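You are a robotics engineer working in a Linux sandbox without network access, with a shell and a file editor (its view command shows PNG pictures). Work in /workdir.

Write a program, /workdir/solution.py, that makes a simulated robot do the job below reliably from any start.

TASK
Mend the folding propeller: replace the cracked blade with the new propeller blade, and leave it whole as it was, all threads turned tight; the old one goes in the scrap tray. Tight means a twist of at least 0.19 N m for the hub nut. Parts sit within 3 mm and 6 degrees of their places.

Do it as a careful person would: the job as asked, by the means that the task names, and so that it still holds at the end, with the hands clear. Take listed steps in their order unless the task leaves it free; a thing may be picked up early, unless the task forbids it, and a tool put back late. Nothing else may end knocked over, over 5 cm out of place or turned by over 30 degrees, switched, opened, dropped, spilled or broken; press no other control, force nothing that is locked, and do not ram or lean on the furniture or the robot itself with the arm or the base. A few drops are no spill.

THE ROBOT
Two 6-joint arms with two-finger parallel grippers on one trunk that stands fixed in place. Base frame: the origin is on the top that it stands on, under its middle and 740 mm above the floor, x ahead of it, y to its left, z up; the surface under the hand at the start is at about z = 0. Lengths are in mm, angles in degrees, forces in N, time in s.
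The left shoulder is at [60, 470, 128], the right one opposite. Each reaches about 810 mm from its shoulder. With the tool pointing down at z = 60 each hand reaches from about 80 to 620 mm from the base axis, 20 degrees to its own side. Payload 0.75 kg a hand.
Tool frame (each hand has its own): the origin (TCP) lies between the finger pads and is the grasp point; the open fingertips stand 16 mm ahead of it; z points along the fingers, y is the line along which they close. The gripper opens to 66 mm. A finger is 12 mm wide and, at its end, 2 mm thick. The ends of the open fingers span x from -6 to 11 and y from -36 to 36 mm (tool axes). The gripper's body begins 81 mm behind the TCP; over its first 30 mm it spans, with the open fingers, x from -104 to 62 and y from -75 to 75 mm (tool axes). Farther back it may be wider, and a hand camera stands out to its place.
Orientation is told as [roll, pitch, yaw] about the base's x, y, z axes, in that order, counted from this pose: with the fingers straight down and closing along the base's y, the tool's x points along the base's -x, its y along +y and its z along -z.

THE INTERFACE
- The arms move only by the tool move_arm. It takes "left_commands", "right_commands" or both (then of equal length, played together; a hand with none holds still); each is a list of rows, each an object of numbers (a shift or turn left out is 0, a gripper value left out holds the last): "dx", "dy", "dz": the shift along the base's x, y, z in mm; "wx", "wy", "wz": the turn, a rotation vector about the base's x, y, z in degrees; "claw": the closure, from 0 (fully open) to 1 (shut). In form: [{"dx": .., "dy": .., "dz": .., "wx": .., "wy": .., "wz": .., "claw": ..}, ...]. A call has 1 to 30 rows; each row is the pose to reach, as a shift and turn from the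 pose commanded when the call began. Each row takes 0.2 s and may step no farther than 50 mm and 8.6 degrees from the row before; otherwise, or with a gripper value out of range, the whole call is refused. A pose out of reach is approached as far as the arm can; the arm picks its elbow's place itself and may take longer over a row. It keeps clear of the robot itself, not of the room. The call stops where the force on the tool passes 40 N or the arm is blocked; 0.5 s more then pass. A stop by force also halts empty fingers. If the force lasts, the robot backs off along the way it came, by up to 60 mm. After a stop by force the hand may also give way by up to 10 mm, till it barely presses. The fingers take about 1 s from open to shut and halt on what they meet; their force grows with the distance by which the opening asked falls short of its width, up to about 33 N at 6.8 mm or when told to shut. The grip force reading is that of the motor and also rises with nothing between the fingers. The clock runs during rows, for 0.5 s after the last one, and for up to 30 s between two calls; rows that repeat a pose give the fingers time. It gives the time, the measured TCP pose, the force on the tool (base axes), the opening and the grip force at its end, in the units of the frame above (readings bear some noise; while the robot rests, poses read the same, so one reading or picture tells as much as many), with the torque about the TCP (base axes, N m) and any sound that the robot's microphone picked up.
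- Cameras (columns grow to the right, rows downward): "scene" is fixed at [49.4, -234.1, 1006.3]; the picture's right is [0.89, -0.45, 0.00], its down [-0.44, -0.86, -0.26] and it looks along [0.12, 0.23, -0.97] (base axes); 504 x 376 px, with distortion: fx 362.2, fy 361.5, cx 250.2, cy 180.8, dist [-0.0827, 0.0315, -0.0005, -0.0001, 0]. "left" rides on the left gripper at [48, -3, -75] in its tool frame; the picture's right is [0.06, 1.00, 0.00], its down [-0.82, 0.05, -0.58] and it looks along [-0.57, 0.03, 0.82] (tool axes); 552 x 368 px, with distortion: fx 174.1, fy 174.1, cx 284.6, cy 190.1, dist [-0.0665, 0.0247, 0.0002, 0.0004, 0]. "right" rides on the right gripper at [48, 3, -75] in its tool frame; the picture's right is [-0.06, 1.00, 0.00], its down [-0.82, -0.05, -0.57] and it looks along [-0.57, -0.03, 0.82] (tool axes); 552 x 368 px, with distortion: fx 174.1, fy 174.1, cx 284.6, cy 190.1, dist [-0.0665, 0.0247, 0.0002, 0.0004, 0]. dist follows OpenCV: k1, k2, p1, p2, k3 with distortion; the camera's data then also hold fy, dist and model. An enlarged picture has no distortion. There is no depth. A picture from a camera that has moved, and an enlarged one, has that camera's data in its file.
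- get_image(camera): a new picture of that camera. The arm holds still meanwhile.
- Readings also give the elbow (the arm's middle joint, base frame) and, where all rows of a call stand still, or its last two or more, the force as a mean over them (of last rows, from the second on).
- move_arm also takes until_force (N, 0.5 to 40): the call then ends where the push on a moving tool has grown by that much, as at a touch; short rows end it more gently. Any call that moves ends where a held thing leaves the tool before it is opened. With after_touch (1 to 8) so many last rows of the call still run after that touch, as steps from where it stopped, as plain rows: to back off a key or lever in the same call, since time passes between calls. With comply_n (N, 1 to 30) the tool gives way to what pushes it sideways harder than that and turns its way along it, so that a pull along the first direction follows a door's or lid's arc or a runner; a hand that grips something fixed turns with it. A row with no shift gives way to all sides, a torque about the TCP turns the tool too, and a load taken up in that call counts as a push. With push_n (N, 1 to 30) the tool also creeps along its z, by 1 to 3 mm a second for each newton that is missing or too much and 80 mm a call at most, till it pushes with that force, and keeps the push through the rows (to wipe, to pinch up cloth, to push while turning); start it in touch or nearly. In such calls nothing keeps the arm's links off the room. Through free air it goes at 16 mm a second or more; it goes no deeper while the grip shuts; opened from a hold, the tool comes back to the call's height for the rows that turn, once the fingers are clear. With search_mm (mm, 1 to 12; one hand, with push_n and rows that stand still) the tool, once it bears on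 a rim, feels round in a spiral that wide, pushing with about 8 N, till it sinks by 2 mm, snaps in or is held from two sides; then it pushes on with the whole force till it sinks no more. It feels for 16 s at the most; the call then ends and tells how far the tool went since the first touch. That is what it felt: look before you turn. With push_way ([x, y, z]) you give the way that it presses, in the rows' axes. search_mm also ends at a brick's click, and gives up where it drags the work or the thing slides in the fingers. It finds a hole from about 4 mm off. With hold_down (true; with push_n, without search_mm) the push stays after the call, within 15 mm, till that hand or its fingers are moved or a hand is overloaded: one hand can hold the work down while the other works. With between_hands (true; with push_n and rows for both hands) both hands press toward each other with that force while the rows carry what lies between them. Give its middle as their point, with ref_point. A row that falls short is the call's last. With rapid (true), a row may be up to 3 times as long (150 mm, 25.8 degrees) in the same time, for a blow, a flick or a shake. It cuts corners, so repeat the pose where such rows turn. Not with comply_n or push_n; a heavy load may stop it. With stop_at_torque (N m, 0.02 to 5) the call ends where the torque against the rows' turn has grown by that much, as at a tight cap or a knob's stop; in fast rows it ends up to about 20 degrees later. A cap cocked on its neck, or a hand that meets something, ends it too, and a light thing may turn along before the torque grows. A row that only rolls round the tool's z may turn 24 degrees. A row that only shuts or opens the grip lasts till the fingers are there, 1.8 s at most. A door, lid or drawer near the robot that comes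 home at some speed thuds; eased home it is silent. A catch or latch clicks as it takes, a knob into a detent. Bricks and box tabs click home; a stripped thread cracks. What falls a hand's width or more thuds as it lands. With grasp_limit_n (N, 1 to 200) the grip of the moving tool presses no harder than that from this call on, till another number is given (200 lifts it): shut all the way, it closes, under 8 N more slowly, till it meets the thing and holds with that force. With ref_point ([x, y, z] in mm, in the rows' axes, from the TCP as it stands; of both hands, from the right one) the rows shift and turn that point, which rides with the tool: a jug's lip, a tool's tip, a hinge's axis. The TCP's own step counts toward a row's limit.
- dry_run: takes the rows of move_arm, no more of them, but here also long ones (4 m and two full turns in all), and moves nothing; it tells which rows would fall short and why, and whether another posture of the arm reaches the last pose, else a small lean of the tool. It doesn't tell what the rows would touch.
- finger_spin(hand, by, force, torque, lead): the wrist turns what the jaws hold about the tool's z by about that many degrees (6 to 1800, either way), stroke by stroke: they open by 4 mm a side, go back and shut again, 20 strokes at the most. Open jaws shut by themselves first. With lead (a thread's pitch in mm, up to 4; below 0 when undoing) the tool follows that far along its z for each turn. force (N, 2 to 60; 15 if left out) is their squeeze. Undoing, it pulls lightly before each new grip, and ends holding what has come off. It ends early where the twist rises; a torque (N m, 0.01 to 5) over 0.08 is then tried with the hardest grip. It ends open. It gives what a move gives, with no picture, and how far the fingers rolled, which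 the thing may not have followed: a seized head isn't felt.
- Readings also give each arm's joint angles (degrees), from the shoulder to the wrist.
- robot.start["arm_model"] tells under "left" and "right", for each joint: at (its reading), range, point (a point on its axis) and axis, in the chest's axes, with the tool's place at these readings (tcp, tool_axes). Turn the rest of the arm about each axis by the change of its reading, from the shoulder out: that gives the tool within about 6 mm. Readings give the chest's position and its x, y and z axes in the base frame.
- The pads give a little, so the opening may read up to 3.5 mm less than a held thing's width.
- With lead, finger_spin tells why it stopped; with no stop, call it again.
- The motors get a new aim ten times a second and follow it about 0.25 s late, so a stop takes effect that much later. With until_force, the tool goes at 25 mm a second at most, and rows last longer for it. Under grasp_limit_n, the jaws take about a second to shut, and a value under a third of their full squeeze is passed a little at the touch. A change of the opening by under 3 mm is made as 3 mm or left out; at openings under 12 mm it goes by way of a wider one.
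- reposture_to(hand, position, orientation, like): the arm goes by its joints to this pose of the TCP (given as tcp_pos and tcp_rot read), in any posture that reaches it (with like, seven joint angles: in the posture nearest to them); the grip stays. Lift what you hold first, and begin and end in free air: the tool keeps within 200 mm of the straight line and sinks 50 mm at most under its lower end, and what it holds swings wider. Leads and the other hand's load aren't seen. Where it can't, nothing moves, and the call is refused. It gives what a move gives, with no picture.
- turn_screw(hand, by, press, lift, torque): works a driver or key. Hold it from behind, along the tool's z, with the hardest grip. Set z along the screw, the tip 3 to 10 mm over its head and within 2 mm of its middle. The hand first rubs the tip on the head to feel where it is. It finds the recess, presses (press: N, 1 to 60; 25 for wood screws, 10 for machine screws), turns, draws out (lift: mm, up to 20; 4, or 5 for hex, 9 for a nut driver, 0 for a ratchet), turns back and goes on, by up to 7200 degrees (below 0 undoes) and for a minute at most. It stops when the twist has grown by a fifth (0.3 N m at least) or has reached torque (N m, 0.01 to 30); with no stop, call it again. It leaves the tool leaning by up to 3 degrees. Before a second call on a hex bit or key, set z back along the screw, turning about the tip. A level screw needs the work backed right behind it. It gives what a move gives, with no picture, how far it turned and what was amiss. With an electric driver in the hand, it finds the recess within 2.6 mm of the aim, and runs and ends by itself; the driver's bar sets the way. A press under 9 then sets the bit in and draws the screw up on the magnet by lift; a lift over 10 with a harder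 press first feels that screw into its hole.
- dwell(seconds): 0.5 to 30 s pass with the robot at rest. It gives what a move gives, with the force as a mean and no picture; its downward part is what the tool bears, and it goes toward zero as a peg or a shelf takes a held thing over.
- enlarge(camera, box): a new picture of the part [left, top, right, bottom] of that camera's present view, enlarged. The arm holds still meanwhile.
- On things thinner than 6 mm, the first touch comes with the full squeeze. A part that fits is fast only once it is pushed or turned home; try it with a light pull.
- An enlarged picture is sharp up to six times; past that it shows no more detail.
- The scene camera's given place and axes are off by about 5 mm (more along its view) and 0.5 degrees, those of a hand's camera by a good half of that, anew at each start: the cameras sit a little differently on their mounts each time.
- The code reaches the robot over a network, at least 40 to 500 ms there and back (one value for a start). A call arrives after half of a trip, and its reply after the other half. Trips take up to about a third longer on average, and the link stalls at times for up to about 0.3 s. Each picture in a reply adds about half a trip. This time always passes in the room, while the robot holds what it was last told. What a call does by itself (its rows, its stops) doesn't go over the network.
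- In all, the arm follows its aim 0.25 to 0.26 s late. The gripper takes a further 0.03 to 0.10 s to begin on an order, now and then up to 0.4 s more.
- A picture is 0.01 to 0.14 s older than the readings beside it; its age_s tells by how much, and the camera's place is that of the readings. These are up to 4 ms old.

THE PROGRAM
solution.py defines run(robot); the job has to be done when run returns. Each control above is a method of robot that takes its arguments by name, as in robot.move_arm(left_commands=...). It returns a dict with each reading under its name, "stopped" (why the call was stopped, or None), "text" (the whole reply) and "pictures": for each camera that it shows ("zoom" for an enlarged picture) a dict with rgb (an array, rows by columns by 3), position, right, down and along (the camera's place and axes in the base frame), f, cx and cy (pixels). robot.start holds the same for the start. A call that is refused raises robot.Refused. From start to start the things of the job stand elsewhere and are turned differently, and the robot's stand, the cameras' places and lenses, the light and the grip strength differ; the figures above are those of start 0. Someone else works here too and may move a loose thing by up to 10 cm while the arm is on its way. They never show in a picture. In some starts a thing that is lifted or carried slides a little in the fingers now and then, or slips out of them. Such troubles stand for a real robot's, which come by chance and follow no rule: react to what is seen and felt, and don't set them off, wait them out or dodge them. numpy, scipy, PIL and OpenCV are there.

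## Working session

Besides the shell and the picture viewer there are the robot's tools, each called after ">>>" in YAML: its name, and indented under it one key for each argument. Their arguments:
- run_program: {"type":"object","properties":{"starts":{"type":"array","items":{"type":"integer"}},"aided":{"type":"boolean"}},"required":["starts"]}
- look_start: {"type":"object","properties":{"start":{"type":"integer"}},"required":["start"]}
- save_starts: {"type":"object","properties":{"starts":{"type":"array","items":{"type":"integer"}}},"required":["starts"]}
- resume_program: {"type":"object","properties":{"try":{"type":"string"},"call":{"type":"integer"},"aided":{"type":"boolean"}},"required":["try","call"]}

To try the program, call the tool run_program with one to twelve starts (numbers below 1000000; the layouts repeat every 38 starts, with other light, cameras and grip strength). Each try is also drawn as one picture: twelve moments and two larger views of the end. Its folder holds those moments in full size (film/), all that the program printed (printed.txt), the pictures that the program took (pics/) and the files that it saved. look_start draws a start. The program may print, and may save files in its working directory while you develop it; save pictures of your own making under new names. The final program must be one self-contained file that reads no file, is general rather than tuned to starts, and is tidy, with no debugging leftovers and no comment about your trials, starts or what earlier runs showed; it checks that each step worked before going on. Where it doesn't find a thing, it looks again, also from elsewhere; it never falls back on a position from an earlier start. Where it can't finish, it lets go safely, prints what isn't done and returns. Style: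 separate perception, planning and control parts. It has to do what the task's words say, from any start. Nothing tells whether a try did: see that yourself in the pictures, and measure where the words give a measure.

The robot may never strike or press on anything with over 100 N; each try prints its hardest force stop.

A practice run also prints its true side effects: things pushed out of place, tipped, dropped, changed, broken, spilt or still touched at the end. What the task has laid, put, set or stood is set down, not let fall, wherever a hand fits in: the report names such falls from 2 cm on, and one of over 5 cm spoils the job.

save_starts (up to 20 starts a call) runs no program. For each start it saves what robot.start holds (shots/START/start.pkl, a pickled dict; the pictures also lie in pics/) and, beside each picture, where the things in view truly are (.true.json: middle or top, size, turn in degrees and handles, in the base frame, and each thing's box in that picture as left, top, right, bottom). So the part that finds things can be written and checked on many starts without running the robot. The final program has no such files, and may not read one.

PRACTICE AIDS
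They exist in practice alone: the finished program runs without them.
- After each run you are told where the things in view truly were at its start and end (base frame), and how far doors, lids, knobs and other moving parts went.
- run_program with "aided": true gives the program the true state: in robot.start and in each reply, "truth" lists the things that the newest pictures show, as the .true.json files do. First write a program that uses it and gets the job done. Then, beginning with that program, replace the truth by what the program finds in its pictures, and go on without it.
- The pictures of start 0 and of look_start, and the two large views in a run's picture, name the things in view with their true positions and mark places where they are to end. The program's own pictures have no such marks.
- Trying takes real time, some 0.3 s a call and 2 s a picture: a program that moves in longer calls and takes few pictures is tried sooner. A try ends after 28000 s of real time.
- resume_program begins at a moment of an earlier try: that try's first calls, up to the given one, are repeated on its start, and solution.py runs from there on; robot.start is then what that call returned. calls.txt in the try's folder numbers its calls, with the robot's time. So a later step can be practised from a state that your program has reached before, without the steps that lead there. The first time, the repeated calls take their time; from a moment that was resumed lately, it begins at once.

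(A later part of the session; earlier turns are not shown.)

```bash
cd /workdir/dev; cat p5*.py
```

```text
# ============================================================================
# Planning: which hand takes a part and how, by which way, and to where
# ============================================================================

CARRY_HEIGHT, EASY_REACH, MAST_BERTH, MOST_EFFORT = 135.0, 440.0, 190.0, 15.0
HAND_OUTLINE = np.array([(x, side * y, -81.0) for side in (1, -1) for x, y in
                         [(-104, 0), (-98, 35), (-55, 62), (-25, 75), (25, 75), (62, 45), (80, 0)]])
WRIST_OUTLINE = np.vstack([HAND_OUTLINE, ring(45, -230, count=6)])
# Sections of a finger: its z in the tool, its ends in x, and its thickness.
FINGER_SECTIONS = [(16, -1, 9, 2), (6, -5, 10, 8), (-4, -8, 12, 14), (-24, -14, 16, 22), (-50, -20, 20, 32)]
# A round part that is let go at this tilt rocks onto its base.
ROCKING_TILT = 24.0
# A blade that is to be turned over is taken at the first slant, and stood on its tip at the second.
ROOT_SLANT, PAST_UPRIGHT = 20.0, 15.0
# Where a part may be set down, in the stand's frame.
PARKING_XS, PARKING_YS = (*range(-150, -80, 15), *range(90, 220, 15)), range(-240, 241, 20)


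def hand_points(opening):
    """Points on the fingers, at this opening, and on the gripper's body."""
    fingers = [(x, side * (opening / 2 + out), z) for z, *ends, thick in FINGER_SECTIONS
               for x in ends for out in (0, thick) for side in (1, -1)]
    return np.vstack([fingers, HAND_OUTLINE])


def joint_strain(joints):
    """How stretched, folded or twisted an arm is: 0 at ease, infinite out of reach."""
    if joints is None:
        return np.inf
    elbow, bend, roll = joints[[2, 4, 5]]
    return (max(55 - elbow, 0) ** 2 / 100 + max(elbow - 142, 0) ** 2 / 15 + max(25 - bend, 0) ** 2 / 20
            + max(abs(roll) - 120, 0) ** 2 / 200)


def strain(arm, tool):
    return joint_strain(arm.chain.reach(tool)) + 10 * arm.has_balked_at(tool)


def effort(arm, tool):
    """The strain at a pose and above it."""
    return (strain(arm, tool) + strain(arm, at_height(tool, CARRY_HEIGHT))) / 2


def within_reach(arm, tool):
    """The pose itself or, near the end of the arm's reach, that pose with the fingers leaning outward."""
    axis = unit(np.cross(tool[:3, 3] - arm.chain.shoulder, Z))
    for lean in range(0, 31, 3):
        leaning = stepped(tool, np.r_[0, 0, 0, lean * axis])
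        joints = arm.chain.reach(leaning)
        if joints is not None and joints[2] > 18:
            return leaning
    return tool


def facing(part, place, yaw):
    """Of the poses in which a part looks the same, the one nearest to this yaw; on its side, the one with y level."""
    if part.on_side(place) and not part.period:
        return pose(place[:3, 3], turn(bearing(place[:3, 2]) * Z) @ turn(tilt_of(place) * Y))
    twist = yaw - yaw_of(place)
    return place @ flat_pose((0, 0, 0), twist - (wrap(twist, part.period) if part.period else 0))


def grips(part):
    """The tool's poses on a part, each with a price.

    A blade may be taken from either end. Blades, and round parts on the table, may be taken at a slant. A part
    on its side is taken with the tool leaning towards its top, an inverted blade by the middle of its root."""
    if part.on_side(part.pose):
        middle, tilt = min(part.points[:, 2].max() / 2, 14.0) * Z, tilt_of(part.pose)
        half = (tilt - ROCKING_TILT) / 2
        return [(price, pose(middle, turn((lean - tilt) * Y)) @ tool_pose((0, 0, 0), flip) @ pose(3 * Z - PAD))
                for price, lean, flip in ((0, half - 5, 0), (0, half + 5, 180), (60, 0, 0), (60, 0, 180))]
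    if part.inverted:
        return [(0, pose(ROOT_MIDDLE, turn(-ROOT_SLANT * Y)) @ tool_pose((1.5, 0, -0.5), flip) @ pose(-PAD))
                for flip in (0, 180)]
    if part.is_blade:
        ways = [(flip / 180 + slant / 5, flip, slant) for flip in (0, 180) for slant in (0, 8, 15)]
    else:
        ways = [(0, 0, 0)] if part.mounted or part.period else [(0, 0, 0), (20, 0, 24), (20, 0, -24)]
    return [(price, tool_pose(part.grip) @ pose(PAD, turn(flip * Z) @ turn(-slant * Y)) @ pose(-PAD))
            for price, flip, slant in ways]


def clash(bench, relief, tool, opening):
    """How deep the hand would reach into the job's things or into the robot itself."""
    points = carry(tool, hand_points(opening))
    return bench.room.clash(relief, points) + 3 * bench.room.into_robot(points)


def hindrance(bench, relief, part, place):
    """How deep the hand would reach into other things with the best grip on a part that lies at this pose."""
    return min(clash(bench, relief, place @ grip, part.width + 20) for _, grip in grips(part))


def crowding(bench, part, tool):
    """How much room the hand and its open fingers lack round a part on the table."""
    feet = np.array([(0, side * (part.width / 2 + out), 16) for side in (-1, 1) for out in (14, 26)])
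    lack = np.maximum(5 - bench.space(carry(tool, feet), part), 0).sum()
    return lack + bench.room.intrusion(carry(tool, HAND_OUTLINE)) / 4


def plan_grip(arms, bench, part, places):
    """The arm and the grip that most easily take a part and, if they can, bring it to one of the places.

    Also gives the part's pose as that grip counts it. Of equally good arms, the first is chosen."""
    options, relief = [], bench.relief(part)
    for rank, arm in enumerate(arms):
        yaw = yaw_of(bench.stand) + arm.home_yaw
        for twist in (0,) if part.mounted or part.is_blade else range(-135, 181, 45):
            start = facing(part, part.pose, yaw + twist)
            for price, grip in grips(part):
                tool = start @ grip
                price += effort(arm, tool) + (0 if part.is_blade else 3 * rank + abs(twist) / 15)
                if not part.mounted:
                    price += crowding(bench, part, tool) + 3 * clash(bench, relief, tool, part.width + 20)
                price += min([MOST_EFFORT] + [effort(arm, facing(part, place, yaw) @ grip) for place in places])
                options.append((price, arm, grip, start))
    price, arm, grip, start = min(options, key=lambda option: option[0])
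    log('grip', part.name, arm.side, six(grip), six(start), price)  #DBG
    if np.isinf(price):
        raise Trouble(f"no hand can reach the {part.name}")
    return arm, grip, start


def plan_route(arm, room, start, goal, load):
    """The price and the waypoints of the clearest level way between two poses; load is in the tool's frame."""
    first, last = arm.chain.reach(start), arm.chain.reach(goal)
    if first is None or last is None:
        return np.inf, [goal]
    midway = arm.chain.forward((first + last) / 2)[0][:3, :3]
    if max(norm(gap(goal, start)[3:]), abs(last[5] - first[5])) < 120:
        midway = stepped(start, gap(goal, start) / 2)[:3, :3]
    a, b = start[:3, 3], goal[:3, 3]
    outline, options = np.vstack([HAND_OUTLINE, load]), []
    for corner in ((a + b) / 2, np.r_[a[0], b[1:]], np.r_[b[0], a[1], b[2]]):
        for route in ([pose(corner, midway), goal],
                      [pose(a, midway), pose(a, goal[:3, :3]), pose(corner, goal[:3, :3]), goal],
                      [pose(corner, start[:3, :3]), pose(b, start[:3, :3]), pose(b, midway), goal]):
            line = line_through([start, *route], 20, 8)
            price = len(line) / 10 + room.intrusion(np.vstack([carry(tool, outline) for tool in line]))
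            options.append((price + max(strain(arm, tool) for tool in [*line[::4], *route]), route))
    return min(options, key=lambda option: option[0])


def poking(arm, bench, relief, point):
    """The price and the pose of the tool with the tips of its shut fingers at this point."""
    yaw = yaw_of(bench.stand) + arm.home_yaw
    tools = [(abs(twist) / 45, tool_pose(point, yaw + twist) @ pose(-FINGERTIP)) for twist in range(-135, 181, 45)]
    options = [(price + 3 * clash(bench, relief, tool, 0) + effort(arm, tool), tool) for price, tool in tools]
    return min(options, key=lambda option: option[0])


def plan_drag(arm, bench, part):
    """The tool's pose with its shut fingers on a flat part, and the shift that draws the part out into the open."""
    relief, ends = bench.relief(part), (45, 130) if part.is_blade else (-13, 13)
    pokes = [poking(arm, bench, relief, carry(part.pose, (x, 0, part.sight))) for x in np.linspace(*ends, 4)]
    tool = min(pokes, key=lambda poke: 3 * poke[0] - abs((inverse(bench.stand) @ poke[1])[0, 3]))[1]
    outline = carry(part.pose, part.footprint)

    def price(shift):
        blocked = sum(bench.room.lookup(relief, outline + step).mean() + bench.room.intrusion(outline + step) / 2
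                      + clash(bench, relief, shifted(tool, step), 0) for step in np.linspace(shift / 5, shift, 5))
        hindered = hindrance(bench, relief, part, shifted(part.pose, shift))
        space = np.minimum(bench.space(outline + shift, part), 35).mean()
        return blocked + 3 * min(hindered, 8) + strain(arm, shifted(tool, shift)) + norm(shift) / 10 - space

    shift = min([*ring(60, 0, count=16), *ring(110, 0, count=16)], key=price)
    log('drag', six(tool), shift)  #DBG
    return tool, shift


def plan_topple(arm, bench, part):
    """The tool's pose with its shut fingers beside a flat part that stands on edge, and the shift that fells it."""
    relief, middle = bench.relief(part), carry(part.pose, part.points.mean(0))
    across = unit(part.pose[:3, 2] * (1, 1, 0))
    pushes = [(poking(arm, bench, relief, middle - 22 * way + 6 * Z)[1], 36 * way) for way in (across, -across)]

    def price(push):
        tool, shift = push
        blocked = clash(bench, relief, tool, 0) + clash(bench, relief, shifted(tool, shift), 0)
        return 3 * blocked - min(bench.space((middle + shift)[None], part)[0], 35)

    log('topple', six(min(pushes, key=price)[0]), min(pushes, key=price)[1])  #DBG
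    return min(pushes, key=price)


def plan_side_views(arm, bench, part):
    """The tool's poses from which its camera sees a loose blade's sides, the best one first."""
    relief, target = bench.relief(part), carry(part.pose, 50 * X)
    tools = [within_reach(arm, tool_pose((*target[:2], CARRY_HEIGHT), yaw_of(part.pose) + side) @ pose(back * X))
             for side in (90, -90) for back in (100, 70)]

    def price(tool):
        hidden = bench.room.clash(relief, np.linspace(target, (tool @ arm.mount)[:3, 3], 40)[2:])
        return strain(arm, tool) + hidden + bench.room.intrusion(carry(tool, HAND_OUTLINE))

    return sorted((tool for tool in tools if price(tool) < np.inf), key=price)


def turnover(grip):
    """The tool's way that turns a blade over its tip, which stays at the origin; the root ends on the x axis."""
    def root(angle, rise=0.0):
        return turn(angle * Y) @ Z * BLADE_LENGTH + ROOT_MIDDLE + rise * Z

    grip = pose(-ROOT_MIDDLE) @ grip
    swing = [pose(root(PAST_UPRIGHT, 20), turn(angle * Y)) for angle in np.linspace(0, 90 + PAST_UPRIGHT, 8)]
    descent = [pose(root(angle), turn(lean * Y))
               for angle, lean in np.linspace((PAST_UPRIGHT, 90 + PAST_UPRIGHT), (90, ROOT_SLANT), 8)]
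    return [place @ grip for place in swing], [place @ grip for place in descent]


def plan_turnover(arm, bench):
    """The tool's swing and descent that turn its load over on the bare table, and the pose in which it then lies."""
    part, relief = arm.load, bench.relief(arm.load)
    swing, descent = turnover(inverse(arm.held))
    spine, spots = np.outer(np.linspace(-10, BLADE_LENGTH, 9), X), []
    for x, y, yaw in product(PARKING_XS[::2], PARKING_YS[::2], range(0, 360, 30)):
        middle = bench.stand @ flat_pose((x, y, 0), yaw)
        tip = middle @ pose(-BLADE_MIDDLE * X)
        space = bench.space(carry(tip, spine), part).min()
        if space > 25:
            spots.append((norm(gap(middle, arm.pose)[:2]) / 40 + max(55 - space, 0) / 4, tip))
    best, best_price = None, 100.0
    for price, tip in sorted(spots, key=lambda spot: spot[0]):
        joints = arm.chain.reach(tip @ swing[0])
        for tool in (tip @ tool for tool in swing + descent):
            if joints is None or price > best_price:
                break
            joints = arm.chain.solve(tool, joints)
            room = clash(bench, relief, tool, part.width) + bench.room.intrusion(carry(tool, WRIST_OUTLINE))
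            price += (joint_strain(joints) + room) / 4
        if joints is not None and price < best_price:
            best, best_price = tip, price
    if best is None:
        raise Trouble(f"there is no room to turn the {part.name} over")
    log('turnover', six(best), best_price, len(spots))  #DBG
    return [best @ tool for tool in swing], [best @ tool for tool in descent], best @ flat_pose(BLADE_LENGTH * X, 180)


def resting_poses(arm):
    """The poses about a point on the table in which an arm can leave its load.

    A part that it took lying on its side is brought so near upright that it rocks onto its base, or else is laid
    down again another way round."""
    part, slant = arm.load, 180 - tilt_of(arm.held)
    if part.period or slant < 30:
        return [flat_pose((0, 0, 0), yaw_of(tool_pose((0, 0, 0), arm.home_yaw) @ arm.held))]
    if slant > tilt_of(part.toppled) - 15:
        outward = bearing(arm.pose[:3, 3] - arm.chain.shoulder)
        return [flat_pose((0, 0, 0), outward + yaw) @ part.toppled for yaw in (135, 180, 225)]
    tipped = pose(part.width / 2 * np.sin(np.radians(ROCKING_TILT)) * Z, turn(ROCKING_TILT * Y))
    return [flat_pose((0, 0, 0), yaw) @ tipped for yaw in range(0, 360, 45)]


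def plan_parking(arm, taker, bench):
    """A pose for an arm's load on the bare table: near the stand, clear of the rest, and easy for the taker."""
    part, grip, relief = arm.load, inverse(arm.held), bench.relief(arm.load)
    spine = np.outer(np.linspace(*np.sort(part.points[:, 0])[[0, -1]] + (13, -13), 7), X)
    parked = [other.pose[:2, 3] for other in bench.others(part) if not other.mounted]
    options = []
    for x, y, resting in product(PARKING_XS, PARKING_YS, resting_poses(arm)):
        place = bench.stand @ shifted(resting, (x, y, 0))
        space = bench.space(carry(place, spine), part).min()
        if space > 35 and all(norm(place[:2, 3] - other) > 78 for other in parked):
            swept = np.vstack([carry(tool, HAND_OUTLINE) for tool in line_through([arm.pose, place @ grip], 20, 8)])
            stretch = max(norm(gap(place, pose(taker.chain.shoulder))[:2]) - EASY_REACH, 0)
            cramp = max(48 - space, 0) / 2 + max(MAST_BERTH - norm(place[:2, 3]), 0) / 5
            price = np.hypot(x, y) / 20 + cramp + stretch / 10 + bench.room.intrusion(swept)
            options.append((price + 3 * clash(bench, relief, place @ grip, part.width + 16), place))
    options = [(price + effort(arm, place @ grip), place) for price, place in options]
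    price, place = min(options, key=lambda option: option[0], default=(np.inf, None))
    if np.isinf(price):
        raise Trouble(f"there is no room to put the {part.name} down")
    log('parking', part.name, six(inverse(bench.stand) @ place), six(place)[:2], price)  #DBG
    return place


def tray_places(tray):
    """The two poses in which a blade lies along the middle of the tray."""
    return [tray @ flat_pose(TRAY_FLOOR * Z, yaw) @ pose(-BLADE_MIDDLE * X) for yaw in (0, 180)]
```

```bash
cd /workdir/dev; cat p6*.py
```

```text
# ============================================================================
# Control: what a hand can do
# ============================================================================

HUB_OUTLINE = lathe([(33, 38), (14, 85)])
FINGERTIPS = np.array([(-1.2, 0, 16), (9.0, 0, 16)])
PLAIN = 0.12
GAUGE_SPOTS, SURVEY_HEIGHT = [(0, 70), (50, 70), (0, 150), (50, 190)], 185.0
LIGHT_GRIP, STROKE = 8.0, 143.0
DOUBLE_STROKE_LEAD = 2 * STROKE / 360 * THREAD_PITCH
# Twists as the wrist reads them, in N m; its own friction adds about 0.05.
SNUG_TWIST, ENOUGH_TWIST, FULL_TWIST = 0.16, 0.29, 0.34


class Hand(Arm):
    """An arm with its camera at the bench. 'load' is the part that it holds, 'held' that part's pose in the tool."""

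    def __init__(self, link, side, bench):
        super().__init__(link, side)
        self.bench, self.load, self.held, self.sees_load = bench, None, None, True
        self.home_yaw = -90.0 * self.sign
        self.rest_pose = tool_pose((330, 470 * self.sign, 270))

    # --- Seeing ---

    def see(self, *close):
        """A wide view, and an enlarged one of each set of points."""
        wide = self.look()
        views = [wide] + [self.link.look_closer(self.side, wide, points) for points in close]
        for view in views:
            self.hide_fingers(view)
        return views

    def gauge_camera(self):
        """Measures how the camera sits on the hand, from a spot where nothing dark lies behind the fingers."""
        fits = []
        for x, y in GAUGE_SPOTS:
            self.travel(within_reach(self, self.over_stand(x, y * self.sign, SURVEY_HEIGHT)))
            fits.append(self.fit_fingers())
            if fits[-1].support > 0.85:
                break
        found = max(fits, key=lambda found: found.support)
        if found.support < 0.5:
            raise Trouble(f"the {self.side} hand does not see its fingers")
        self.mount = inverse(found.pose) @ self.mount

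    def past_load(self, view):
        for body in self.load.bodies if self.load else []:
            view = view.without(carry(self.load_pose, body))
        return view

    def take_bearing(self, views, guess=None):
        """Corrects the hand's pose, and the views' cameras, by the stand's landmarks."""
        stand, shape = self.bench.stand, self.bench.landmarks()
        clear = [self.past_load(view) for view in views]
        near, far = ([3, 3, 3, 1, 1, 1], 5), ([15, 15, 15, 4, 4, 4], 14)
        for spread, reach in (near, far) if guess is None else (far,):
            found = fit(clear, shape, stand if guess is None else guess, spread, reach)
            log('bearing', gap(stand @ inverse(found.pose) @ self.pose, self.pose), found.support, found.count, found.doubt); keep('bearing', clear[-1], (shape, found.pose))  #DBG
            if found.count > 70 and found.support > 0.3:
                correction = stand @ inverse(found.pose)
                self.set_true_pose(correction @ self.pose)
                for view in views:
                    view.camera = correction @ view.camera
                return
        raise Trouble(f"the {self.side} hand does not see the stand")

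    @property
    def load_pose(self):
        return self.pose @ self.held

    def has_grip(self):
        return abs(self.opening - self.load.width) < 4.0

    def check_grip(self):
        if not self.has_grip():
            raise Trouble(f"the {self.load.name} is not in the fingers")

    def measure_load(self, views):
        self.check_grip()
        held = find_in_fingers([view.within(self.pose) for view in views], self.load, self.held)
        if held is None:
            self.sees_load = False
            raise Trouble(f"the {self.load.name} is not seen in the fingers")
        self.held = held

    def load_outline(self):
        return carry(self.load_pose, self.load.bodies[0])

    def study_hub(self):
        """Takes a close bearing at the hub, and measures the load if there is one."""
        outline = carry(self.bench.stand, HUB_OUTLINE)
        views = self.see(np.vstack([outline, self.load_outline()]) if self.load else outline)
        if self.load:
            self.measure_load(views)
        self.take_bearing(views)
        return views

    def measure_seat(self, part, views, *heights):
        """A part's pose on the stand, if it is on its pin or shaft near one of these heights; else None."""
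        seat = self.bench.stand @ part.seat
        fits = [part.fit(views, at_height(seat, height), [0.3, 0.3, 4, 0.7, 0.7, 2], 5) for height in heights]
        found = max(fits, key=lambda found: found.count)
        log('seat', part.name, heights, gap(found.pose, at_height(seat, 0)), found.support, found.count); keep('seat', views[-1], (part.shape, found.pose))  #DBG
        if found.support < 0.2 or norm(gap(found.pose, seat)[:2]) > 2.5:
            return None
        return None if part.is_blade and not wing_lies_at(views[0], at_height(seat, found.pose[2, 3])) else found.pose

    def spot(self, part):
        """Finds a part below the hand, near where it was. Tells whether it has kept its place."""
        part.lost, view = True, self.see()[0]
        if part.fallen and norm(gap(part.pose, self.bench.stand)[:2]) < 150:
            with suppress(Trouble):
                self.take_bearing([view])
        found = self.bench.find(view, part, part.pose[:3, 3], 170 if part.is_blade else 130, part.fallen)
        if found is None:
            raise Trouble(f"the {part.name} is not where it was")
        was, part.pose, part.lost = part.pose, facing(part, found, yaw_of(part.pose)), False
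        return norm(gap(part.pose, was)[:2]) < 20 and norm(gap(part.pose, was)[3:]) < 15

    def look_over(self, part):
        self.open_to(FULL_OPENING)
        middle = carry(part.pose, part.points.mean(0))
        self.travel(within_reach(self, tool_pose((*middle[:2], CARRY_HEIGHT + 20), self.home_yaw)))
        self.spot(part)

    def see_which_way_up(self, part):
        """Looks at a loose blade from its sides, till it is plain which way up it lies."""
        self.open_to(FULL_OPENING)
        evidence = 0.0
        for tool in plan_side_views(self, self.bench, part):
            self.travel(tool)
            close = self.see(carry(part.pose, 1.1 * part.points - 10 * X))[1]
            evidence += uprightness([self.bench.without_its_like(close, part)], part.pose)
            if abs(evidence) > PLAIN:
                break
        part.shape = INVERTED_BLADE if evidence < -PLAIN else BLADE

    def look_on_stand(self, part):
        """Tells whether a part is on its pin or shaft, and notes how high."""
        self.open_to(FULL_OPENING)
        self.travel(within_reach(self, self.over_stand(0, part.seat[1, 3], CARRY_HEIGHT + 10)))
        self.take_bearing(self.see())
        views = self.study_hub()
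        place = self.measure_seat(part, views, *np.arange(part.seat[2, 3], part.mouth, 6.0))
        if place is None or place[2, 3] > part.mouth:
            return False
        if part.period:
            miss = gap(part.fit(views, place, [4, 4, 8, 8, 8, 4], 10).pose, self.bench.stand @ part.seat)
            log('on stand', miss)  #DBG
            if norm(miss[:2]) > 2.5 or norm(miss[3:]) > 4:
                return False
        self.bench.mount(part, max(place[2, 3], part.seat[2, 3]))
        return True

    # --- Going about ---

    def travel(self, goal, height=CARRY_HEIGHT):
        """Rises clear of the things on the table, goes over the goal by the clearest way, and sinks to it."""
        start = self.pose
        if norm(gap(goal, start)[:2]) < 15 and norm(gap(goal, start)[3:]) < 20:
            return self.move(goal, pace=12)
        ends = [within_reach(self, at_height(p, max(p[2, 3], height))) for p in (start, goal)]
        route = plan_route(self, self.bench.room, *ends, self.load_points())[1] if self.bench.room else ends[1:]
        self.move(ends[0], *route, goal)

    def load_points(self):
        return carry(self.held, self.load.points[::6]) if self.load else np.zeros((0, 3))

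    def retire(self):
        if norm(gap(self.rest_pose, self.pose)[:3]) > 40:
            self.travel(self.rest_pose)

    def over_stand(self, x, y, z):
        return self.bench.stand @ tool_pose((x, y, z), self.home_yaw)

    def come_free(self):
        """After a trouble: keeps a load that is free and firmly held, else opens; then rises straight up."""
        part = self.load
        if part and (part.mounted or not self.has_grip()):
            self.load, part.lost, part.fallen = None, True, True
            part.pose = self.pose @ self.held
        self.anchor()
        if not self.load and self.opening < FULL_OPENING - 4:
            self.open_to(max(self.opening, part.width if part else 0) + 14)
        if self.pose[2, 3] < CARRY_HEIGHT - 5:
            self.move(within_reach(self, at_height(self.pose, CARRY_HEIGHT)), pace=4, free=False)

    # --- Taking and leaving ---

    def grasp(self, part, grip):
        """Comes down on a part from close above and shuts the fingers on it."""
        goal = part.pose @ grip
        self.move(shifted(goal, 12 * Z), pace=10)
        self.settle(shifted(goal, 12 * Z), 1.5, angle=1.0, tries=2)
        self.move(goal, pace=4)
        self.settle(goal, 1.0, angle=1.0, tries=4)
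        self.close_on(part)

    def close_on(self, part):
        self.send([self.slack_aim()])
        self.load, self.held, self.sees_load = part, inverse(self.pose) @ part.pose, True
        self.shut()
        self.held = inverse(self.pose) @ part.pose
        self.held[1, 3] = 0.0
        st(self, 'shut on ' + part.name)  #DBG
        self.check_grip()

    def release(self):
        """Opens the fingers round the load, and notes where it was left."""
        part = self.load
        part.pose, self.load = self.load_pose, None
        self.send([self.slack_aim()])
        self.open_to(part.width + 16)
        self.move(shifted(self.pose, 35 * Z), pace=8)

    def take_from_stand(self, part, grip):
        self.open_to(part.width + 18)
        above = shifted(part.pose @ grip, 32 * Z)
        self.travel(at_height(above, max(above[2, 3], CARRY_HEIGHT)))
        self.take_bearing(self.see())
        self.move(above, pace=12)
        self.study_hub()
        self.grasp(part, grip)
        self.lift_off()

    def lift_off(self):
        """Draws the load straight up, off its pin or shaft."""
        part = self.load
        self.move(shifted(self.pose, (part.tip + 9 - self.load_pose[2, 3]) * Z), pace=3, free=False)
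        st(self, 'lifted')  #DBG
        part.mounted = False
        self.study_hub()
        if self.load_pose[2, 3] < part.tip - 2:
            raise Trouble(f"the {part.name} did not come off")

    def take_from_table(self, part, grip):
        """Takes a loose part, unless it turns out to lie elsewhere; then it only notes the new place."""
        self.open_to(FULL_OPENING)
        self.travel(shifted(part.pose @ grip, 65 * Z))
        if not self.spot(part):
            return
        part.lost = True
        self.open_to(part.width + 20)
        self.move(shifted(part.pose @ grip, 30 * Z), pace=10)
        views = self.see(carry(part.pose, 1.6 * part.bodies[0]))
        found = part.fit(views, part.pose, [5, 5, 4, 5, 5, 4] if tilt_of(part.pose) > 4 else [4, 4, 3, 1.5, 1.5, 3], 7)
        log('close', part.name, six(found.pose), gap(found.pose, part.pose), found.support, found.count, found.doubt); keep('close', views[-1], (part.shape, found.pose))  #DBG
        if found.support < 0.4:
            raise Trouble(f"the {part.name} is not where it was")
        part.pose = facing(part, found.pose, yaw_of(part.pose))
        self.grasp(part, grip)
        part.lost = part.fallen = False
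        self.move(shifted(self.pose, 20 * Z), pace=5, free=False)
        self.measure_load(self.see(self.load_outline()))

    def turn_over(self):
        """Stands the blade on its tip, and lays it down the other way up while its root turns in a light grip."""
        part = self.load
        swing, descent, place = plan_turnover(self, self.bench)
        self.travel(swing[0])
        self.load, part.pose, part.lost, part.fallen = None, place, True, True
        self.move(*swing[1:], pace=12, free=False)
        self.look(); st(self, 'over'); truth('propeller')  #DBG
        self.shut(LIGHT_GRIP)
        self.move(*descent[:-1], shifted(descent[-1], 12 * Z), pace=8, free=False)
        self.look(); st(self, 'laid'); truth('propeller')  #DBG
        self.touch_down(descent[-1])
        self.load, self.held, part.shape = part, inverse(self.pose) @ place, BLADE
        self.release()

    def drag(self, part, tool, shift):
        """Draws or pushes a flat part over the table with the tips of the shut fingers."""
        part.lost = True
        self.shut()
        self.travel(shifted(tool, 15 * Z))
        self.settle(shifted(tool, 15 * Z), 1.5, angle=1.5, tries=2)
        pressing = self.touch_down(tool, 16.0)
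        st(self, 'drag from'); truth(part.name.split()[-1])  #DBG
        self.move(pressing, shifted(pressing, shift), pace=4, free=False)
        st(self, 'drag to'); truth(part.name.split()[-1])  #DBG
        self.move(shifted(tool, shift + 30 * Z), pace=6, free=False)
        part.pose = shifted(part.pose, shift)

    def holds_askew(self):
        return not self.sees_load or tilt_of(self.held) < (150 if self.load.period else 165)

    def can_bring(self, places):
        return any(effort(self, place @ inverse(self.held)) < MOST_EFFORT for place in places)

    def easiest(self, places):
        return min(places, key=lambda place: effort(self, place @ inverse(self.held))
                   + norm(gap(place, self.load_pose)[3:]) / 20)

    def put_down(self, place):
        """Lowers the load till it, or else the fingertips, rest on what is under this pose."""
        self.travel(shifted(place, 25 * Z) @ inverse(self.held))
        if self.sees_load:
            self.measure_load(self.see(self.load_outline()))
        goal = place @ inverse(self.held)
        floor, tips = carry(place, self.load.points)[:, 2].min(), carry(goal, FINGERTIPS)[:, 2].min()
        self.touch_down(shifted(goal, max(floor - tips, 0) * Z))
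        st(self, 'down')  #DBG
        self.check_grip()
        self.release()

    def spot_tray(self):
        """Carries the blade to beside the tray, where it does not hide it. Tells where the tray is, or None."""
        start, tray = at_height(self.pose, CARRY_HEIGHT), self.bench.tray
        options = []
        for place, side in product(tray_places(tray), (-70, 70)):
            goal = at_height(place @ pose((-55, side, 0)) @ inverse(self.held), CARRY_HEIGHT)
            if self.can_bring([place]):
                price = plan_route(self, self.bench.room, start, goal, self.load_points())[0]
                options.append((price + 2 * effort(self, place @ inverse(self.held)), goal))
        if not options:
            raise Trouble("the scrap tray is out of reach")
        self.travel(min(options, key=lambda option: option[0])[1])
        return find_tray(self.past_load(self.see()[0]), tray[:3, 3], 130)

    # --- Fitting ---

    def holding_at(self, height, offset=(0, 0)):
        """The tool's pose that has the load over its seat, with its underside at this height."""
        seat = shifted(at_height(self.load.seat, height), (*offset, 0))
        return self.bench.stand @ seat @ inverse(self.held)

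    def load_miss(self, height, offset=(0, 0)):
        return gap(self.holding_at(height, offset) @ self.held, self.load_pose)

    def line_up(self, height, offset):
        for _ in range(4):
            self.settle(self.holding_at(height, offset), 0.4, self.held[:3, 3], 0.8)
            self.study_hub()
            miss = self.load_miss(height, offset)
            log('line up', miss)  #DBG
            if norm(miss[:2]) < (0.9 if self.load.is_blade else 0.6) and abs(miss[2]) < 2 and norm(miss[3:]) < 2:
                return

    def slide_on(self):
        """Brings the load over its pin or shaft, and some millimetres down it."""
        part = self.load
        self.travel(self.holding_at(SHAFT_TOP + 14))
        self.study_hub()
        for height in np.arange(part.mouth + 6, SHAFT_TOP + 8, 14.0)[:2][::-1]:
            self.move(self.holding_at(height), pace=6)
            self.study_hub()
        for offset in [(0, 0), (0, 0), (0, 1), (0, -1), (1, 0), (-1, 0)]:
            self.move(self.holding_at(part.mouth + 3, offset), pace=2)
            self.line_up(part.mouth + 3, offset)
            self.move(self.holding_at(part.mouth - 5.5, offset), pace=1.2, free=False)
            self.study_hub()
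            miss = self.load_miss(part.mouth)
            st(self, 'slid'); log('   miss', miss)  #DBG
            if miss[2] > 2.2 and norm(miss[:2]) < 3:
                return
            self.move(self.holding_at(part.mouth + 4), pace=2, free=False)
        raise Trouble(f"the {part.name} does not go on")

    def press_home(self, height, most, slack):
        """Pushes the load down to this height, within the slack, aiming up to 'most' mm beyond it."""
        for beyond in np.arange(2, most + 1, 3):
            self.move(self.holding_at(height - beyond), pace=2, free=False)
            st(self, 'pressed'); log('   miss', self.load_miss(height))  #DBG
            self.check_grip()
            if self.load_pose[2, 3] < height + 1.2 and (most < 10 or self.link.readings.get("heard")):
                return
        if self.load_pose[2, 3] > height + slack + 1:
            raise Trouble(f"the {self.load.name} does not go down to its seat")

    def check_seat(self, part, height, slack):
        """Makes sure that a part that was let go sits at this height, within the slack, and points the right way."""
        part.lost = True
        place = self.measure_seat(part, self.study_hub(), height)
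        if place is None or abs(place[2, 3] - height) > slack or abs(gap(place, self.bench.stand @ part.seat)[5]) > 4:
            raise Trouble(f"the {part.name} is not on its seat")
        self.bench.mount(part, height)
        part.lost = False

    # --- Turning the nut ---

    def nut_grip(self, rise=0.0):
        return self.over_stand(0, 0, self.nut_height + self.bench.nut.grip[2] + rise)

    @property
    def nut_height(self):
        return self.bench.nut.pose[2, 3]

    def rolled(self, aim, angle):
        """An aim with the wrist rolled this far, in the way in which it has room."""
        return aim @ flat_pose((0, 0, 0), -self.sign * angle)

    def straddle_nut(self):
        """Puts the open fingers round the nut, on its axis."""
        self.open_to(self.bench.nut.width + 18)
        self.travel(self.nut_grip(30))
        self.study_hub()
        self.move(self.nut_grip(1), pace=5)
        self.follow_nut(0.0)

    def follow_nut(self, rise):
        """Measures the nut's height, which has changed by about this much, and brings the fingers level with it."""
        nut = self.bench.nut
        place = self.measure_seat(nut, self.study_hub(), np.clip(self.nut_height + rise, NUT_SEAT, THREAD_START))
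        if place is None:
            raise Trouble("the hub nut is not seen on the shaft")
        self.bench.mount(nut, place[2, 3])
        self.settle(self.nut_grip(), 2.0, angle=1.2, tries=3)

    def spin_nut(self, way):
        """Two quick strokes on the nut; way is +1 to undo it, -1 to run it down. Tells how far it rose."""
        start, opened = self.nut_height, self.bench.nut.width + 10
        aim = self.slack_aim(self.nut_grip(way * DOUBLE_STROKE_LEAD / 2))
        self.send([aim])
        out = [self.rolled(aim, STROKE * k / 6) for k in range(7)]
        shut_out = way == self.sign
        aims = out + out[::-1] if shut_out else out[1:] + out[::-1] + out[:1]
        openings = [0.0] * 7 + [opened] * 7 if shut_out else [opened] * 6 + [0.0] * 7 + [opened]
        self.send(aims * 2, openings * 2)
        st(self, 'strokes')  #DBG
        self.follow_nut(way * DOUBLE_STROKE_LEAD)
        return self.nut_height - start

    def twist_nut(self):
        """One slow clockwise stroke, which ends once the nut is tight. Tells the hardest twist that it held."""
        opened, aim = self.bench.nut.width + 10, self.slack_aim(self.nut_grip())
        start, end = (STROKE, 0.0) if self.sign > 0 else (0.0, STROKE)
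        self.send([aim] + [self.rolled(aim, start * k / 6) for k in range(1, 7)], [opened] * 7)
        self.shut()
        angle, twists = start, [0.0, 0.0]
        while angle != end and min(twists[-2:]) < FULL_TWIST:
            step = 14.0 if max(twists[-2:]) < SNUG_TWIST else 4.0 if twists[-1] < FULL_TWIST else 1.0
            angle += np.clip(end - angle, -step, step)
            self.send([self.rolled(aim, angle)] * 2)
            twists.append(self.reading("torque")[2])
            if max(twists) > ENOUGH_TWIST and max(twists[-3:]) < max(twists) - 0.05:
                break
        log('twists', np.array(twists), 'w', self.opening)  #DBG
        self.open_to(opened)
        self.send([self.rolled(aim, angle * k / 6) for k in range(5, -1, -1)])
        self.follow_nut(-abs(angle - start) / 360 * THREAD_PITCH)
        return max(map(min, zip(twists, twists[1:])))

    def unscrew(self):
        """Turns the nut till it is at the top of its thread and rises no more."""
        self.straddle_nut()
        for _ in range(14):
            if self.spin_nut(1) < DOUBLE_STROKE_LEAD / 2 and self.nut_height > THREAD_START - 1.2:
                return
        raise Trouble("the hub nut does not come loose")

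    def screw_tight(self):
        """Runs the nut down and tightens it: to the full twist or, where the fingers slip, twice to enough."""
        self.straddle_nut()
        for _ in range(14):
            if self.nut_height < NUT_SEAT + 1.1:
                break
            self.spin_nut(-1)
        else:
            raise Trouble("the hub nut does not run down")
        twists = [0.0, 0.0]
        while len(twists) < 9 and twists[-1] < FULL_TWIST and twists[-2] < ENOUGH_TWIST:
            twists = sorted([*twists, self.twist_nut()])
        if twists[-1] < ENOUGH_TWIST or self.nut_height > NUT_SEAT + 1.0:
            raise Trouble("the hub nut does not come tight")
```

```bash
cd /workdir/dev; cat p7*.py; cat dbg.py probe.py drop2.py r.py
```

```text
# ============================================================================
# The job
# ============================================================================

LOOKOUTS = [(200, 150, 230), (200, 380, 230)]


class Job:
    def __init__(self, robot):
        self.link, self.bench = Link(robot), Bench()
        self.hands = [Hand(self.link, side, self.bench) for side in ("left", "right")]
        self.fitter, self.nut_is_undone = None, False

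    def use(self, hand):
        """Clears the table of the other hand."""
        for other in self.hands:
            if other is not hand:
                other.retire()
        return hand

    def nearest(self, place):
        return min(self.hands, key=lambda hand: norm(hand.chain.shoulder - place[:3, 3]) - 20 * hand.sign)

    def hunt(self, what, finder, hands=None):
        """Looks for a thing with the scene camera, and then with the hands from several places."""
        self.use(None)
        found = finder(self.link.look("scene"))
        for hand in hands or self.hands:
            for x, y, z in LOOKOUTS:
                if found is None:
                    self.use(hand).travel(tool_pose((x, y * hand.sign, z), hand.home_yaw))
                    found = finder(hand.past_load(hand.see()[0]))
        if found is None:
            raise Trouble(f"the {what} is not to be seen")
        return found

    def survey(self):
        bench, seats = self.bench, BLADE_SEATS
        for hand in self.hands:
            hand.anchor()
            hand.open_to(FULL_OPENING)
        self.use(None)
        self.link.call("dwell", seconds=0.5)
        for hand in self.hands:
            hand.look()
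        scene = self.link.look("scene")
        keep('scene', scene)  #DBG
        bench.stand = self.hunt("stand", lambda view: find_stand(view, *WORK_AREA, np.arange(-88, 90, 4.0)))
        bench.good.seat, bench.cracked.seat = seats
        self.fitter = self.nearest(bench.stand)
        for part, z in ((bench.bar, BAR_SEAT), (bench.nut, NUT_SEAT), (bench.spinner, NUT_SEAT)):
            part.seat = flat_pose((0, 0, z), self.fitter.home_yaw)
        for part in (bench.good, bench.cracked, bench.bar, bench.nut, bench.spinner):
            bench.mount(part)
        views, marks = [scene], np.zeros(2)
        for hand in sorted(self.hands, key=lambda hand: hand is self.fitter):
            self.use(hand).gauge_camera()
            hand.travel(hand.over_stand(0, 70 * hand.sign, SURVEY_HEIGHT))
            view = hand.see()[0]
            guess = find_stand(view, bench.stand[:3, 3], 60, yaw_of(bench.stand) + np.arange(-10, 11, 2.0))
            hand.take_bearing([view], bench.stand if guess is None else guess)
            hand.take_bearing([view])
            views.append(view)
            for k, seat in enumerate(seats):
                place = bench.stand @ seat
                close = self.link.look_closer(hand.side, view, carry(place, WING_BODY[4:].reshape(-1, 3)))
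                hand.hide_fingers(close)
                mark = blemish(close, place)
                log('blemish', k, mark); keep(f'wing{k}', close, ([], place))  #DBG
                marks[k] += mark or 0.0
        bad = int(np.argmax(marks))
        bench.good.seat, bench.cracked.seat, bench.new.seat = seats[1 - bad], seats[bad], seats[bad]
        bench.mount(bench.good)
        bench.mount(bench.cracked)
        columns = [(np.zeros(3), 42.0, 3.0)] + [(hand.chain.shoulder, 55.0, 40.0) for hand in self.hands]
        bench.room = Room(views, bench.stand, columns)
        cv2.imwrite('room.png', np.hstack([bench.room.bare * 3, bench.room.depth * 3]).clip(0, 255).astype(np.uint8))  #DBG

    def holder(self, part):
        return next((hand for hand in self.hands if hand.load is part), None)

    def locate(self, part):
        """Finds a part whose place is in doubt: on its seat, near where it was, or anywhere on the table."""
        bench = self.bench
        part.mounted = False
        if part.pose is not None:
            if norm(gap(part.pose, bench.stand @ part.seat)[:2]) < 25:
                part.lost = part.fallen = not self.use(self.fitter).look_on_stand(part)
                if part.mounted:
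                    return
            try:
                return self.use(self.nearest(part.pose)).look_over(part)
            except Trouble as trouble:
                print(f"Looking further: {trouble}.")
        part.pose = self.hunt(part.name, lambda view: bench.find(view, part, *WORK_AREA))
        self.use(self.nearest(part.pose)).look_over(part)

    def pick_up(self, part, places):
        bench = self.bench
        if part.lost or part.pose is None:
            self.locate(part)
        if part.period and part.on_side(part.pose):
            hand = self.use(self.nearest(part.pose))
            return hand.drag(part, *plan_topple(hand, bench, part))
        if part.fallen and part in (bench.good, bench.new):
            self.use(self.nearest(part.pose)).see_which_way_up(part)
        hands = sorted(self.hands, key=lambda hand: hand is not self.fitter)
        hand, grip, part.pose = plan_grip(hands, bench, part, places)
        part.seat = facing(part, part.seat, hand.home_yaw)
        tool, may_drag = part.pose @ grip, part is bench.bar or (part.is_blade and part.fallen)
        self.use(hand)
        if part is bench.nut and not self.nut_is_undone:
            hand.unscrew()
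            hand.close_on(part)
            hand.lift_off()
            self.nut_is_undone = True
        elif part.mounted:
            hand.take_from_stand(part, grip)
        elif may_drag and (hand.has_balked_at(tool) or clash(bench, bench.relief(part), tool, part.width + 20) > 3):
            hand.drag(part, *plan_drag(hand, bench, part))
        else:
            hand.take_from_table(part, grip)

    def take(self, part, places=()):
        """Gives a hand that holds a part and can bring it to one of the places.

        Where the hand that reaches the part cannot, it sets the part down for the other one."""
        for _ in range(14):
            hand = self.holder(part)
            if hand is None:
                self.pick_up(part, places)
            elif part.inverted:
                self.use(hand).turn_over()
            elif hand.holds_askew():
                self.use(hand).put_down(plan_parking(hand, hand, self.bench))
                part.lost = part.fallen = True
            elif not places or hand.can_bring([facing(part, place, hand.home_yaw) for place in places]):
                return self.use(hand)
            else:
                other = next(other for other in self.hands if other is not hand)
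                self.use(hand).put_down(plan_parking(hand, other, self.bench))
        raise Trouble(f"no hand has got the {part.name}")

    def set_aside(self, part):
        hand = self.take(part)
        hand.put_down(plan_parking(hand, self.fitter, self.bench))

    def find_tray(self):
        self.bench.tray = self.hunt("scrap tray", lambda view: find_tray(view, *TRAY_AREA), self.hands[::-1])

    def update_tray(self, seen):
        """Notes where a hand saw the tray, or else looks for it. Tells whether it has kept its place."""
        was = self.bench.tray
        if seen is None:
            self.find_tray()
        else:
            self.bench.tray = seen
        return norm(gap(self.bench.tray, was)[:2]) < (10 if seen is None else 40)

    def scrap(self):
        bench, part = self.bench, self.bench.cracked
        if not self.holder(part):
            self.find_tray()
            if part.lost:
                self.locate(part)
            if in_tray(bench.tray, part.pose) and hindrance(bench, bench.relief(part), part, part.pose) > 3:
                return
        hand = self.take(part, tray_places(bench.tray))
        for _ in range(4):
            if self.update_tray(self.use(hand).spot_tray()):
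                break
        self.use(hand).put_down(hand.easiest(tray_places(bench.tray)))
        part.lost = True
        hand.open_to(FULL_OPENING)
        hand.travel(at_height(part.pose @ pose(-30 * X) @ inverse(hand.held), CARRY_HEIGHT + 30))
        view = hand.see()[0]
        found = part.fit([view], part.pose, [5, 5, 3, 2, 2, 3], 10)
        log('in tray', six(found.pose), gap(found.pose, part.pose), found.support, found.count); keep('intray', view, (part.shape, found.pose))  #DBG
        self.update_tray(find_tray(view, bench.tray[:3, 3], 130))
        if found.support < 0.4 or not in_tray(bench.tray, found.pose):
            raise Trouble("the cracked blade is not seen in the tray")
        part.pose, part.lost = found.pose, False

    def fit_part(self, part, height, push, slack):
        """Puts a part on the stand at this height. push: how far the aim may go beyond; slack: the miss allowed."""
        hand = self.take(part, [self.bench.stand @ part.seat])
        hand.slide_on()
        hand.press_home(height, push, slack)
        hand.release()
        hand.check_seat(part, height, slack)

    def check_good_blade(self):
        """Puts the good blade back if it has been knocked off its seat."""
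        good = self.bench.good
        if good.lost:
            self.locate(good)
        if not good.mounted:
            self.fit_part(good, BLADE_SEAT, 5, 7.0)

    def steps(self):
        bench = self.bench
        return [("look the propeller over", self.survey),
                ("take the spinner off", lambda: self.set_aside(bench.spinner)),
                ("take the hub nut off", lambda: self.set_aside(bench.nut)),
                ("take the clamp bar off", lambda: self.set_aside(bench.bar)),
                ("put the cracked blade in the scrap tray", self.scrap),
                ("fit the new blade", lambda: self.fit_part(bench.new, BLADE_SEAT, 5, 7.0)),
                ("keep the good blade in its place", self.check_good_blade),
                ("fit the clamp bar", lambda: self.fit_part(bench.bar, BAR_SEAT, 8, 1.5)),
                ("start the hub nut", lambda: self.fit_part(bench.nut, THREAD_START, 5, 2.0)),
                ("turn the hub nut tight", lambda: self.use(self.fitter).screw_tight()),
                ("press the spinner on", lambda: self.fit_part(bench.spinner, NUT_SEAT, 20, 1.5))]

    def attempt(self, name, step):
        """Tries a step a few times. Tells whether it worked."""
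        for _ in range(7):
            try:
                step()
                return True
            except (Trouble, ValueError, cv2.error) as trouble:
                if not isinstance(trouble, Trouble): log(traceback.format_exc()); print('EXCEPTION', traceback.format_exc())  #DBG
                print(f"Could not {name}: {trouble}.")
                log('TROUBLE', trouble, _T[0]); truth('')  #DBG
                self.bench.good.lost = True
            for hand in self.hands:
                try:
                    hand.come_free()
                except Trouble as trouble:
                    print(f"While backing away: {trouble}.")
        return False

    def let_go(self):
        for hand in self.hands:
            if hand.load:
                self.use(hand).put_down(plan_parking(hand, hand, self.bench))

    def run(self):
        steps = self.steps()
        log('=====', steps[0][0], _T[0])  #DBG
        while steps and self.attempt(*steps[0]):
            steps.pop(0)
            log('=====', steps[0][0] if steps else 'end', _T[0])  #DBG
        self.attempt("let go", self.let_go)
        self.attempt("clear the hands", lambda: self.use(None))
        print("Not done: " + "; ".join(name for name, _ in steps) + "." if steps else "The propeller is mended.")


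def run(robot):
    robot = Rec(robot)  #DBG
    Job(robot).run()
import pickle, os, glob, json, time, traceback
np.set_printoptions(precision=2, suppress=True, linewidth=170)
_LOG=open('log.txt','w'); _N=[0]; _REC=[]; _L=[None]; _T=[0.0]
REPLAY=None
KEEP=True
def log(*a):
    _LOG.write(f"#{_N[0]} "+' '.join(f'{x:.2f}' if isinstance(x,(float,np.floating)) else str(x) for x in a)+'\n'); _LOG.flush()
def six(p):
    R=p[:3,:3]
    if R[2,2]<0: R=R@FINGERS_DOWN
    return np.r_[p[:3,3],Rotation.from_matrix(R).as_euler('xyz',degrees=True)]
def _pack(r):
    r=dict(r); r['pictures']={k:{**v,'rgb':cv2.imencode('.png',np.asarray(v['rgb'],np.uint8))[1].tobytes()} for k,v in (r.get('pictures') or {}).items()}
    return r
def _unpack(r):
    r=dict(r); r['pictures']={k:{**v,'rgb':cv2.imdecode(np.frombuffer(v['rgb'],np.uint8),1)} for k,v in (r.get('pictures') or {}).items()}
    return r
class Rec:
    def __init__(self,robot):
        self.robot=robot; self.old=[]; self.Refused=robot.Refused
        self.start=robot.start
        if REPLAY:
            old=pickle.load(open(f'/workdir/runs/{REPLAY[0]}/rec.pkl','rb'))
            self.start=_unpack(old[0][2]); self.old=old[1:REPLAY[1]+1]
        _REC.append(('start',{},_pack(self.start))); _L[0]=self.start
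    def __getattr__(self,name):
        def f(**kw):
            if self.old:
                n,k,r=self.old.pop(0); assert n==name,(n,name,_N[0])
                r=_unpack(r)
            else:
                try: r=getattr(self.robot,name)(**kw)
                except self.Refused as e:
                    log('REFUSED',name,e); raise
            _N[0]+=1; _L[0]=r; _REC.append((name,kw,_pack(r))); _T[0]=r.get('time',_T[0])
            if r.get('stopped'): log('STOPPED',name,r['stopped'][:110])
            for l in r['text'].split('\n'):
                if l.startswith('heard'): log(l)
            return r
        return f
def st(a,tag=''):
    log(tag,a.side,six(a.pose),'F',a.reading('force'),'T',a.reading('torque'),'w',a.opening,'g',a.reading('grasp_force'),'t',_T[0])
def truth(*names):
    for t in _L[0].get('truth') or []:
        if 'centre' in t and any(n in t['name'] for n in names): log('   truth',t['name'],t['centre'],t['yaw'],t['tilt'])
def extra(r): log('   text:',' | '.join(l for l in r['text'].split('\n') if not l.startswith(('left','right','chest','time'))))
def keep(tag,view,*items):
    if not KEEP: return
    im=np.clip(view.image,0,255).astype(np.uint8)[:,:,::-1].copy()
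    im[view.hidden>0]=im[view.hidden>0]*0.7+np.array([40,0,0])
    v=copy.copy(view); v.image=np.clip(v.image,0,255).astype(np.uint8)
    if KEEP==2 or KEEP is True: pickle.dump((v.__dict__,[p for s,p in items]),open(f'v{_N[0]:03d}_{tag}.pkl','wb'))
    for shape,place in items:
        for c in shape:
            pts=c.outline(carry(inverse(place),view.camera[:3,3]))[0]
            if len(pts):
                for u in view.pixels(carry(place,pts))[::2]:
                    if abs(u).max()<2000: cv2.circle(im,tuple(np.round(u*8).astype(int)),5,(255,0,255),-1,cv2.LINE_AA,3)
    cv2.imwrite(f'v{_N[0]:03d}_{tag}.png',im)
def done(): pickle.dump(_REC,open('rec.pkl','wb'))

_run=run
def run(robot):
    try: _run(robot)
    except Exception:
        log(traceback.format_exc()); print(traceback.format_exc())
    finally: done()
def run(robot):
    job=Job(robot); out=[]
    print(robot.start['pictures']['scene']['position'])
    for hand,bs in zip(job.hands,([-30,0,30,60,90,135],[-135,-90,-60,-30,0,30])):
        hand.anchor()
        for b in bs:
            way=turn(b*Z)@X
            for lean in (0,20,35):
                for yaw in range(-135,181,45):
                    t=tool_pose(62*way+8*Z,hand.home_yaw+yaw); t=stepped(t,np.r_[0,0,0,lean*np.cross(Z,way)])@pose(-FINGERTIP)
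                    if hand.chain.reach(t) is None or joint_strain(hand.chain.reach(t))>25: continue
                    far=at_height(shifted(t,130*way),200); mid=pose(far[:3,3],hand.chain.forward((hand.chain.reach(t)+hand.joints)/2)[0][:3,:3])
                    res=[]
                    for P in ([mid,far,shifted(t,130*way),t],[mid,far,at_height(t,135)]):
                        try: r=robot.dry_run(**{hand.side+'_commands':[hand.row(p) for p in P]})['text']
                        except robot.Refused as e: r='REF '+str(e)
                        res.append(r)
                    out.append((hand.side,b,lean,yaw,t,res))
    pickle.dump(out,open('probe.pkl','wb'))
# dev hook: random drops of the bar and the blades
_D=[]; _HELD={}; _MODE=[None]
_close,_lift,_travel,_move=Hand.close_on,Hand.lift_off,Hand.travel,Arm.move
def close_on(s,part):
    _close(s,part); _HELD[part.name]=_HELD.get(part.name,0)+1
def _due(s,mode):
    for d in _D:
        if s.load and d[0]==s.load.name and _HELD.get(d[0])==d[1] and d[2]==mode: return d
def _drop(s,d):
    _D.remove(d); log('DROP',d,six(s.load_pose)); w=s.load.width
    s.open_to(w+7); s.shut(); s.anchor(); raise Trouble('the held thing left the tool')
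def lift_off(s):
    _MODE[0]='lift'
    try: _lift(s)
    finally: _MODE[0]=None
def travel(s,*a,**k):
    _MODE[0]='carry'
    try: _travel(s,*a,**k)
    finally: _MODE[0]=None
def move(s,*goals,**k):
    d=_due(s,_MODE[0])
    if not d: return _move(s,*goals,**k)
    L=line_through([s.pose,*goals],5,6); n=max(1,int(d[3]*(len(L)-1)))
    _move(s,*L[1:n+1][::-1][::4][::-1],**k); _drop(s,d)
Hand.close_on,Hand.lift_off,Hand.travel,Hand.move=close_on,lift_off,travel,move
_run2=run
def run(robot):
    p=(pickle.load(open(f'/workdir/runs/{REPLAY[0]}/rec.pkl','rb'))[0][2] if REPLAY else robot.start)['pictures']['scene']['position']
    g=np.random.default_rng(int(abs(p[0]*7919+p[1]*104729+p[2]*13)*10))
    C=[('clamp bar',1),('cracked blade',1),('new blade',1),('clamp bar',2)]
    for k in g.choice(4,2,replace=False,p=[0.2,0.2,0.35,0.25]):
        _D.append((*C[k],'lift' if k<2 and g.random()<0.25 else 'carry',round(g.uniform(0.05,1),2)))
    log('drops',_D); print('drops',_D); _run2(robot)
REPLAY=('035_start77',194)
```

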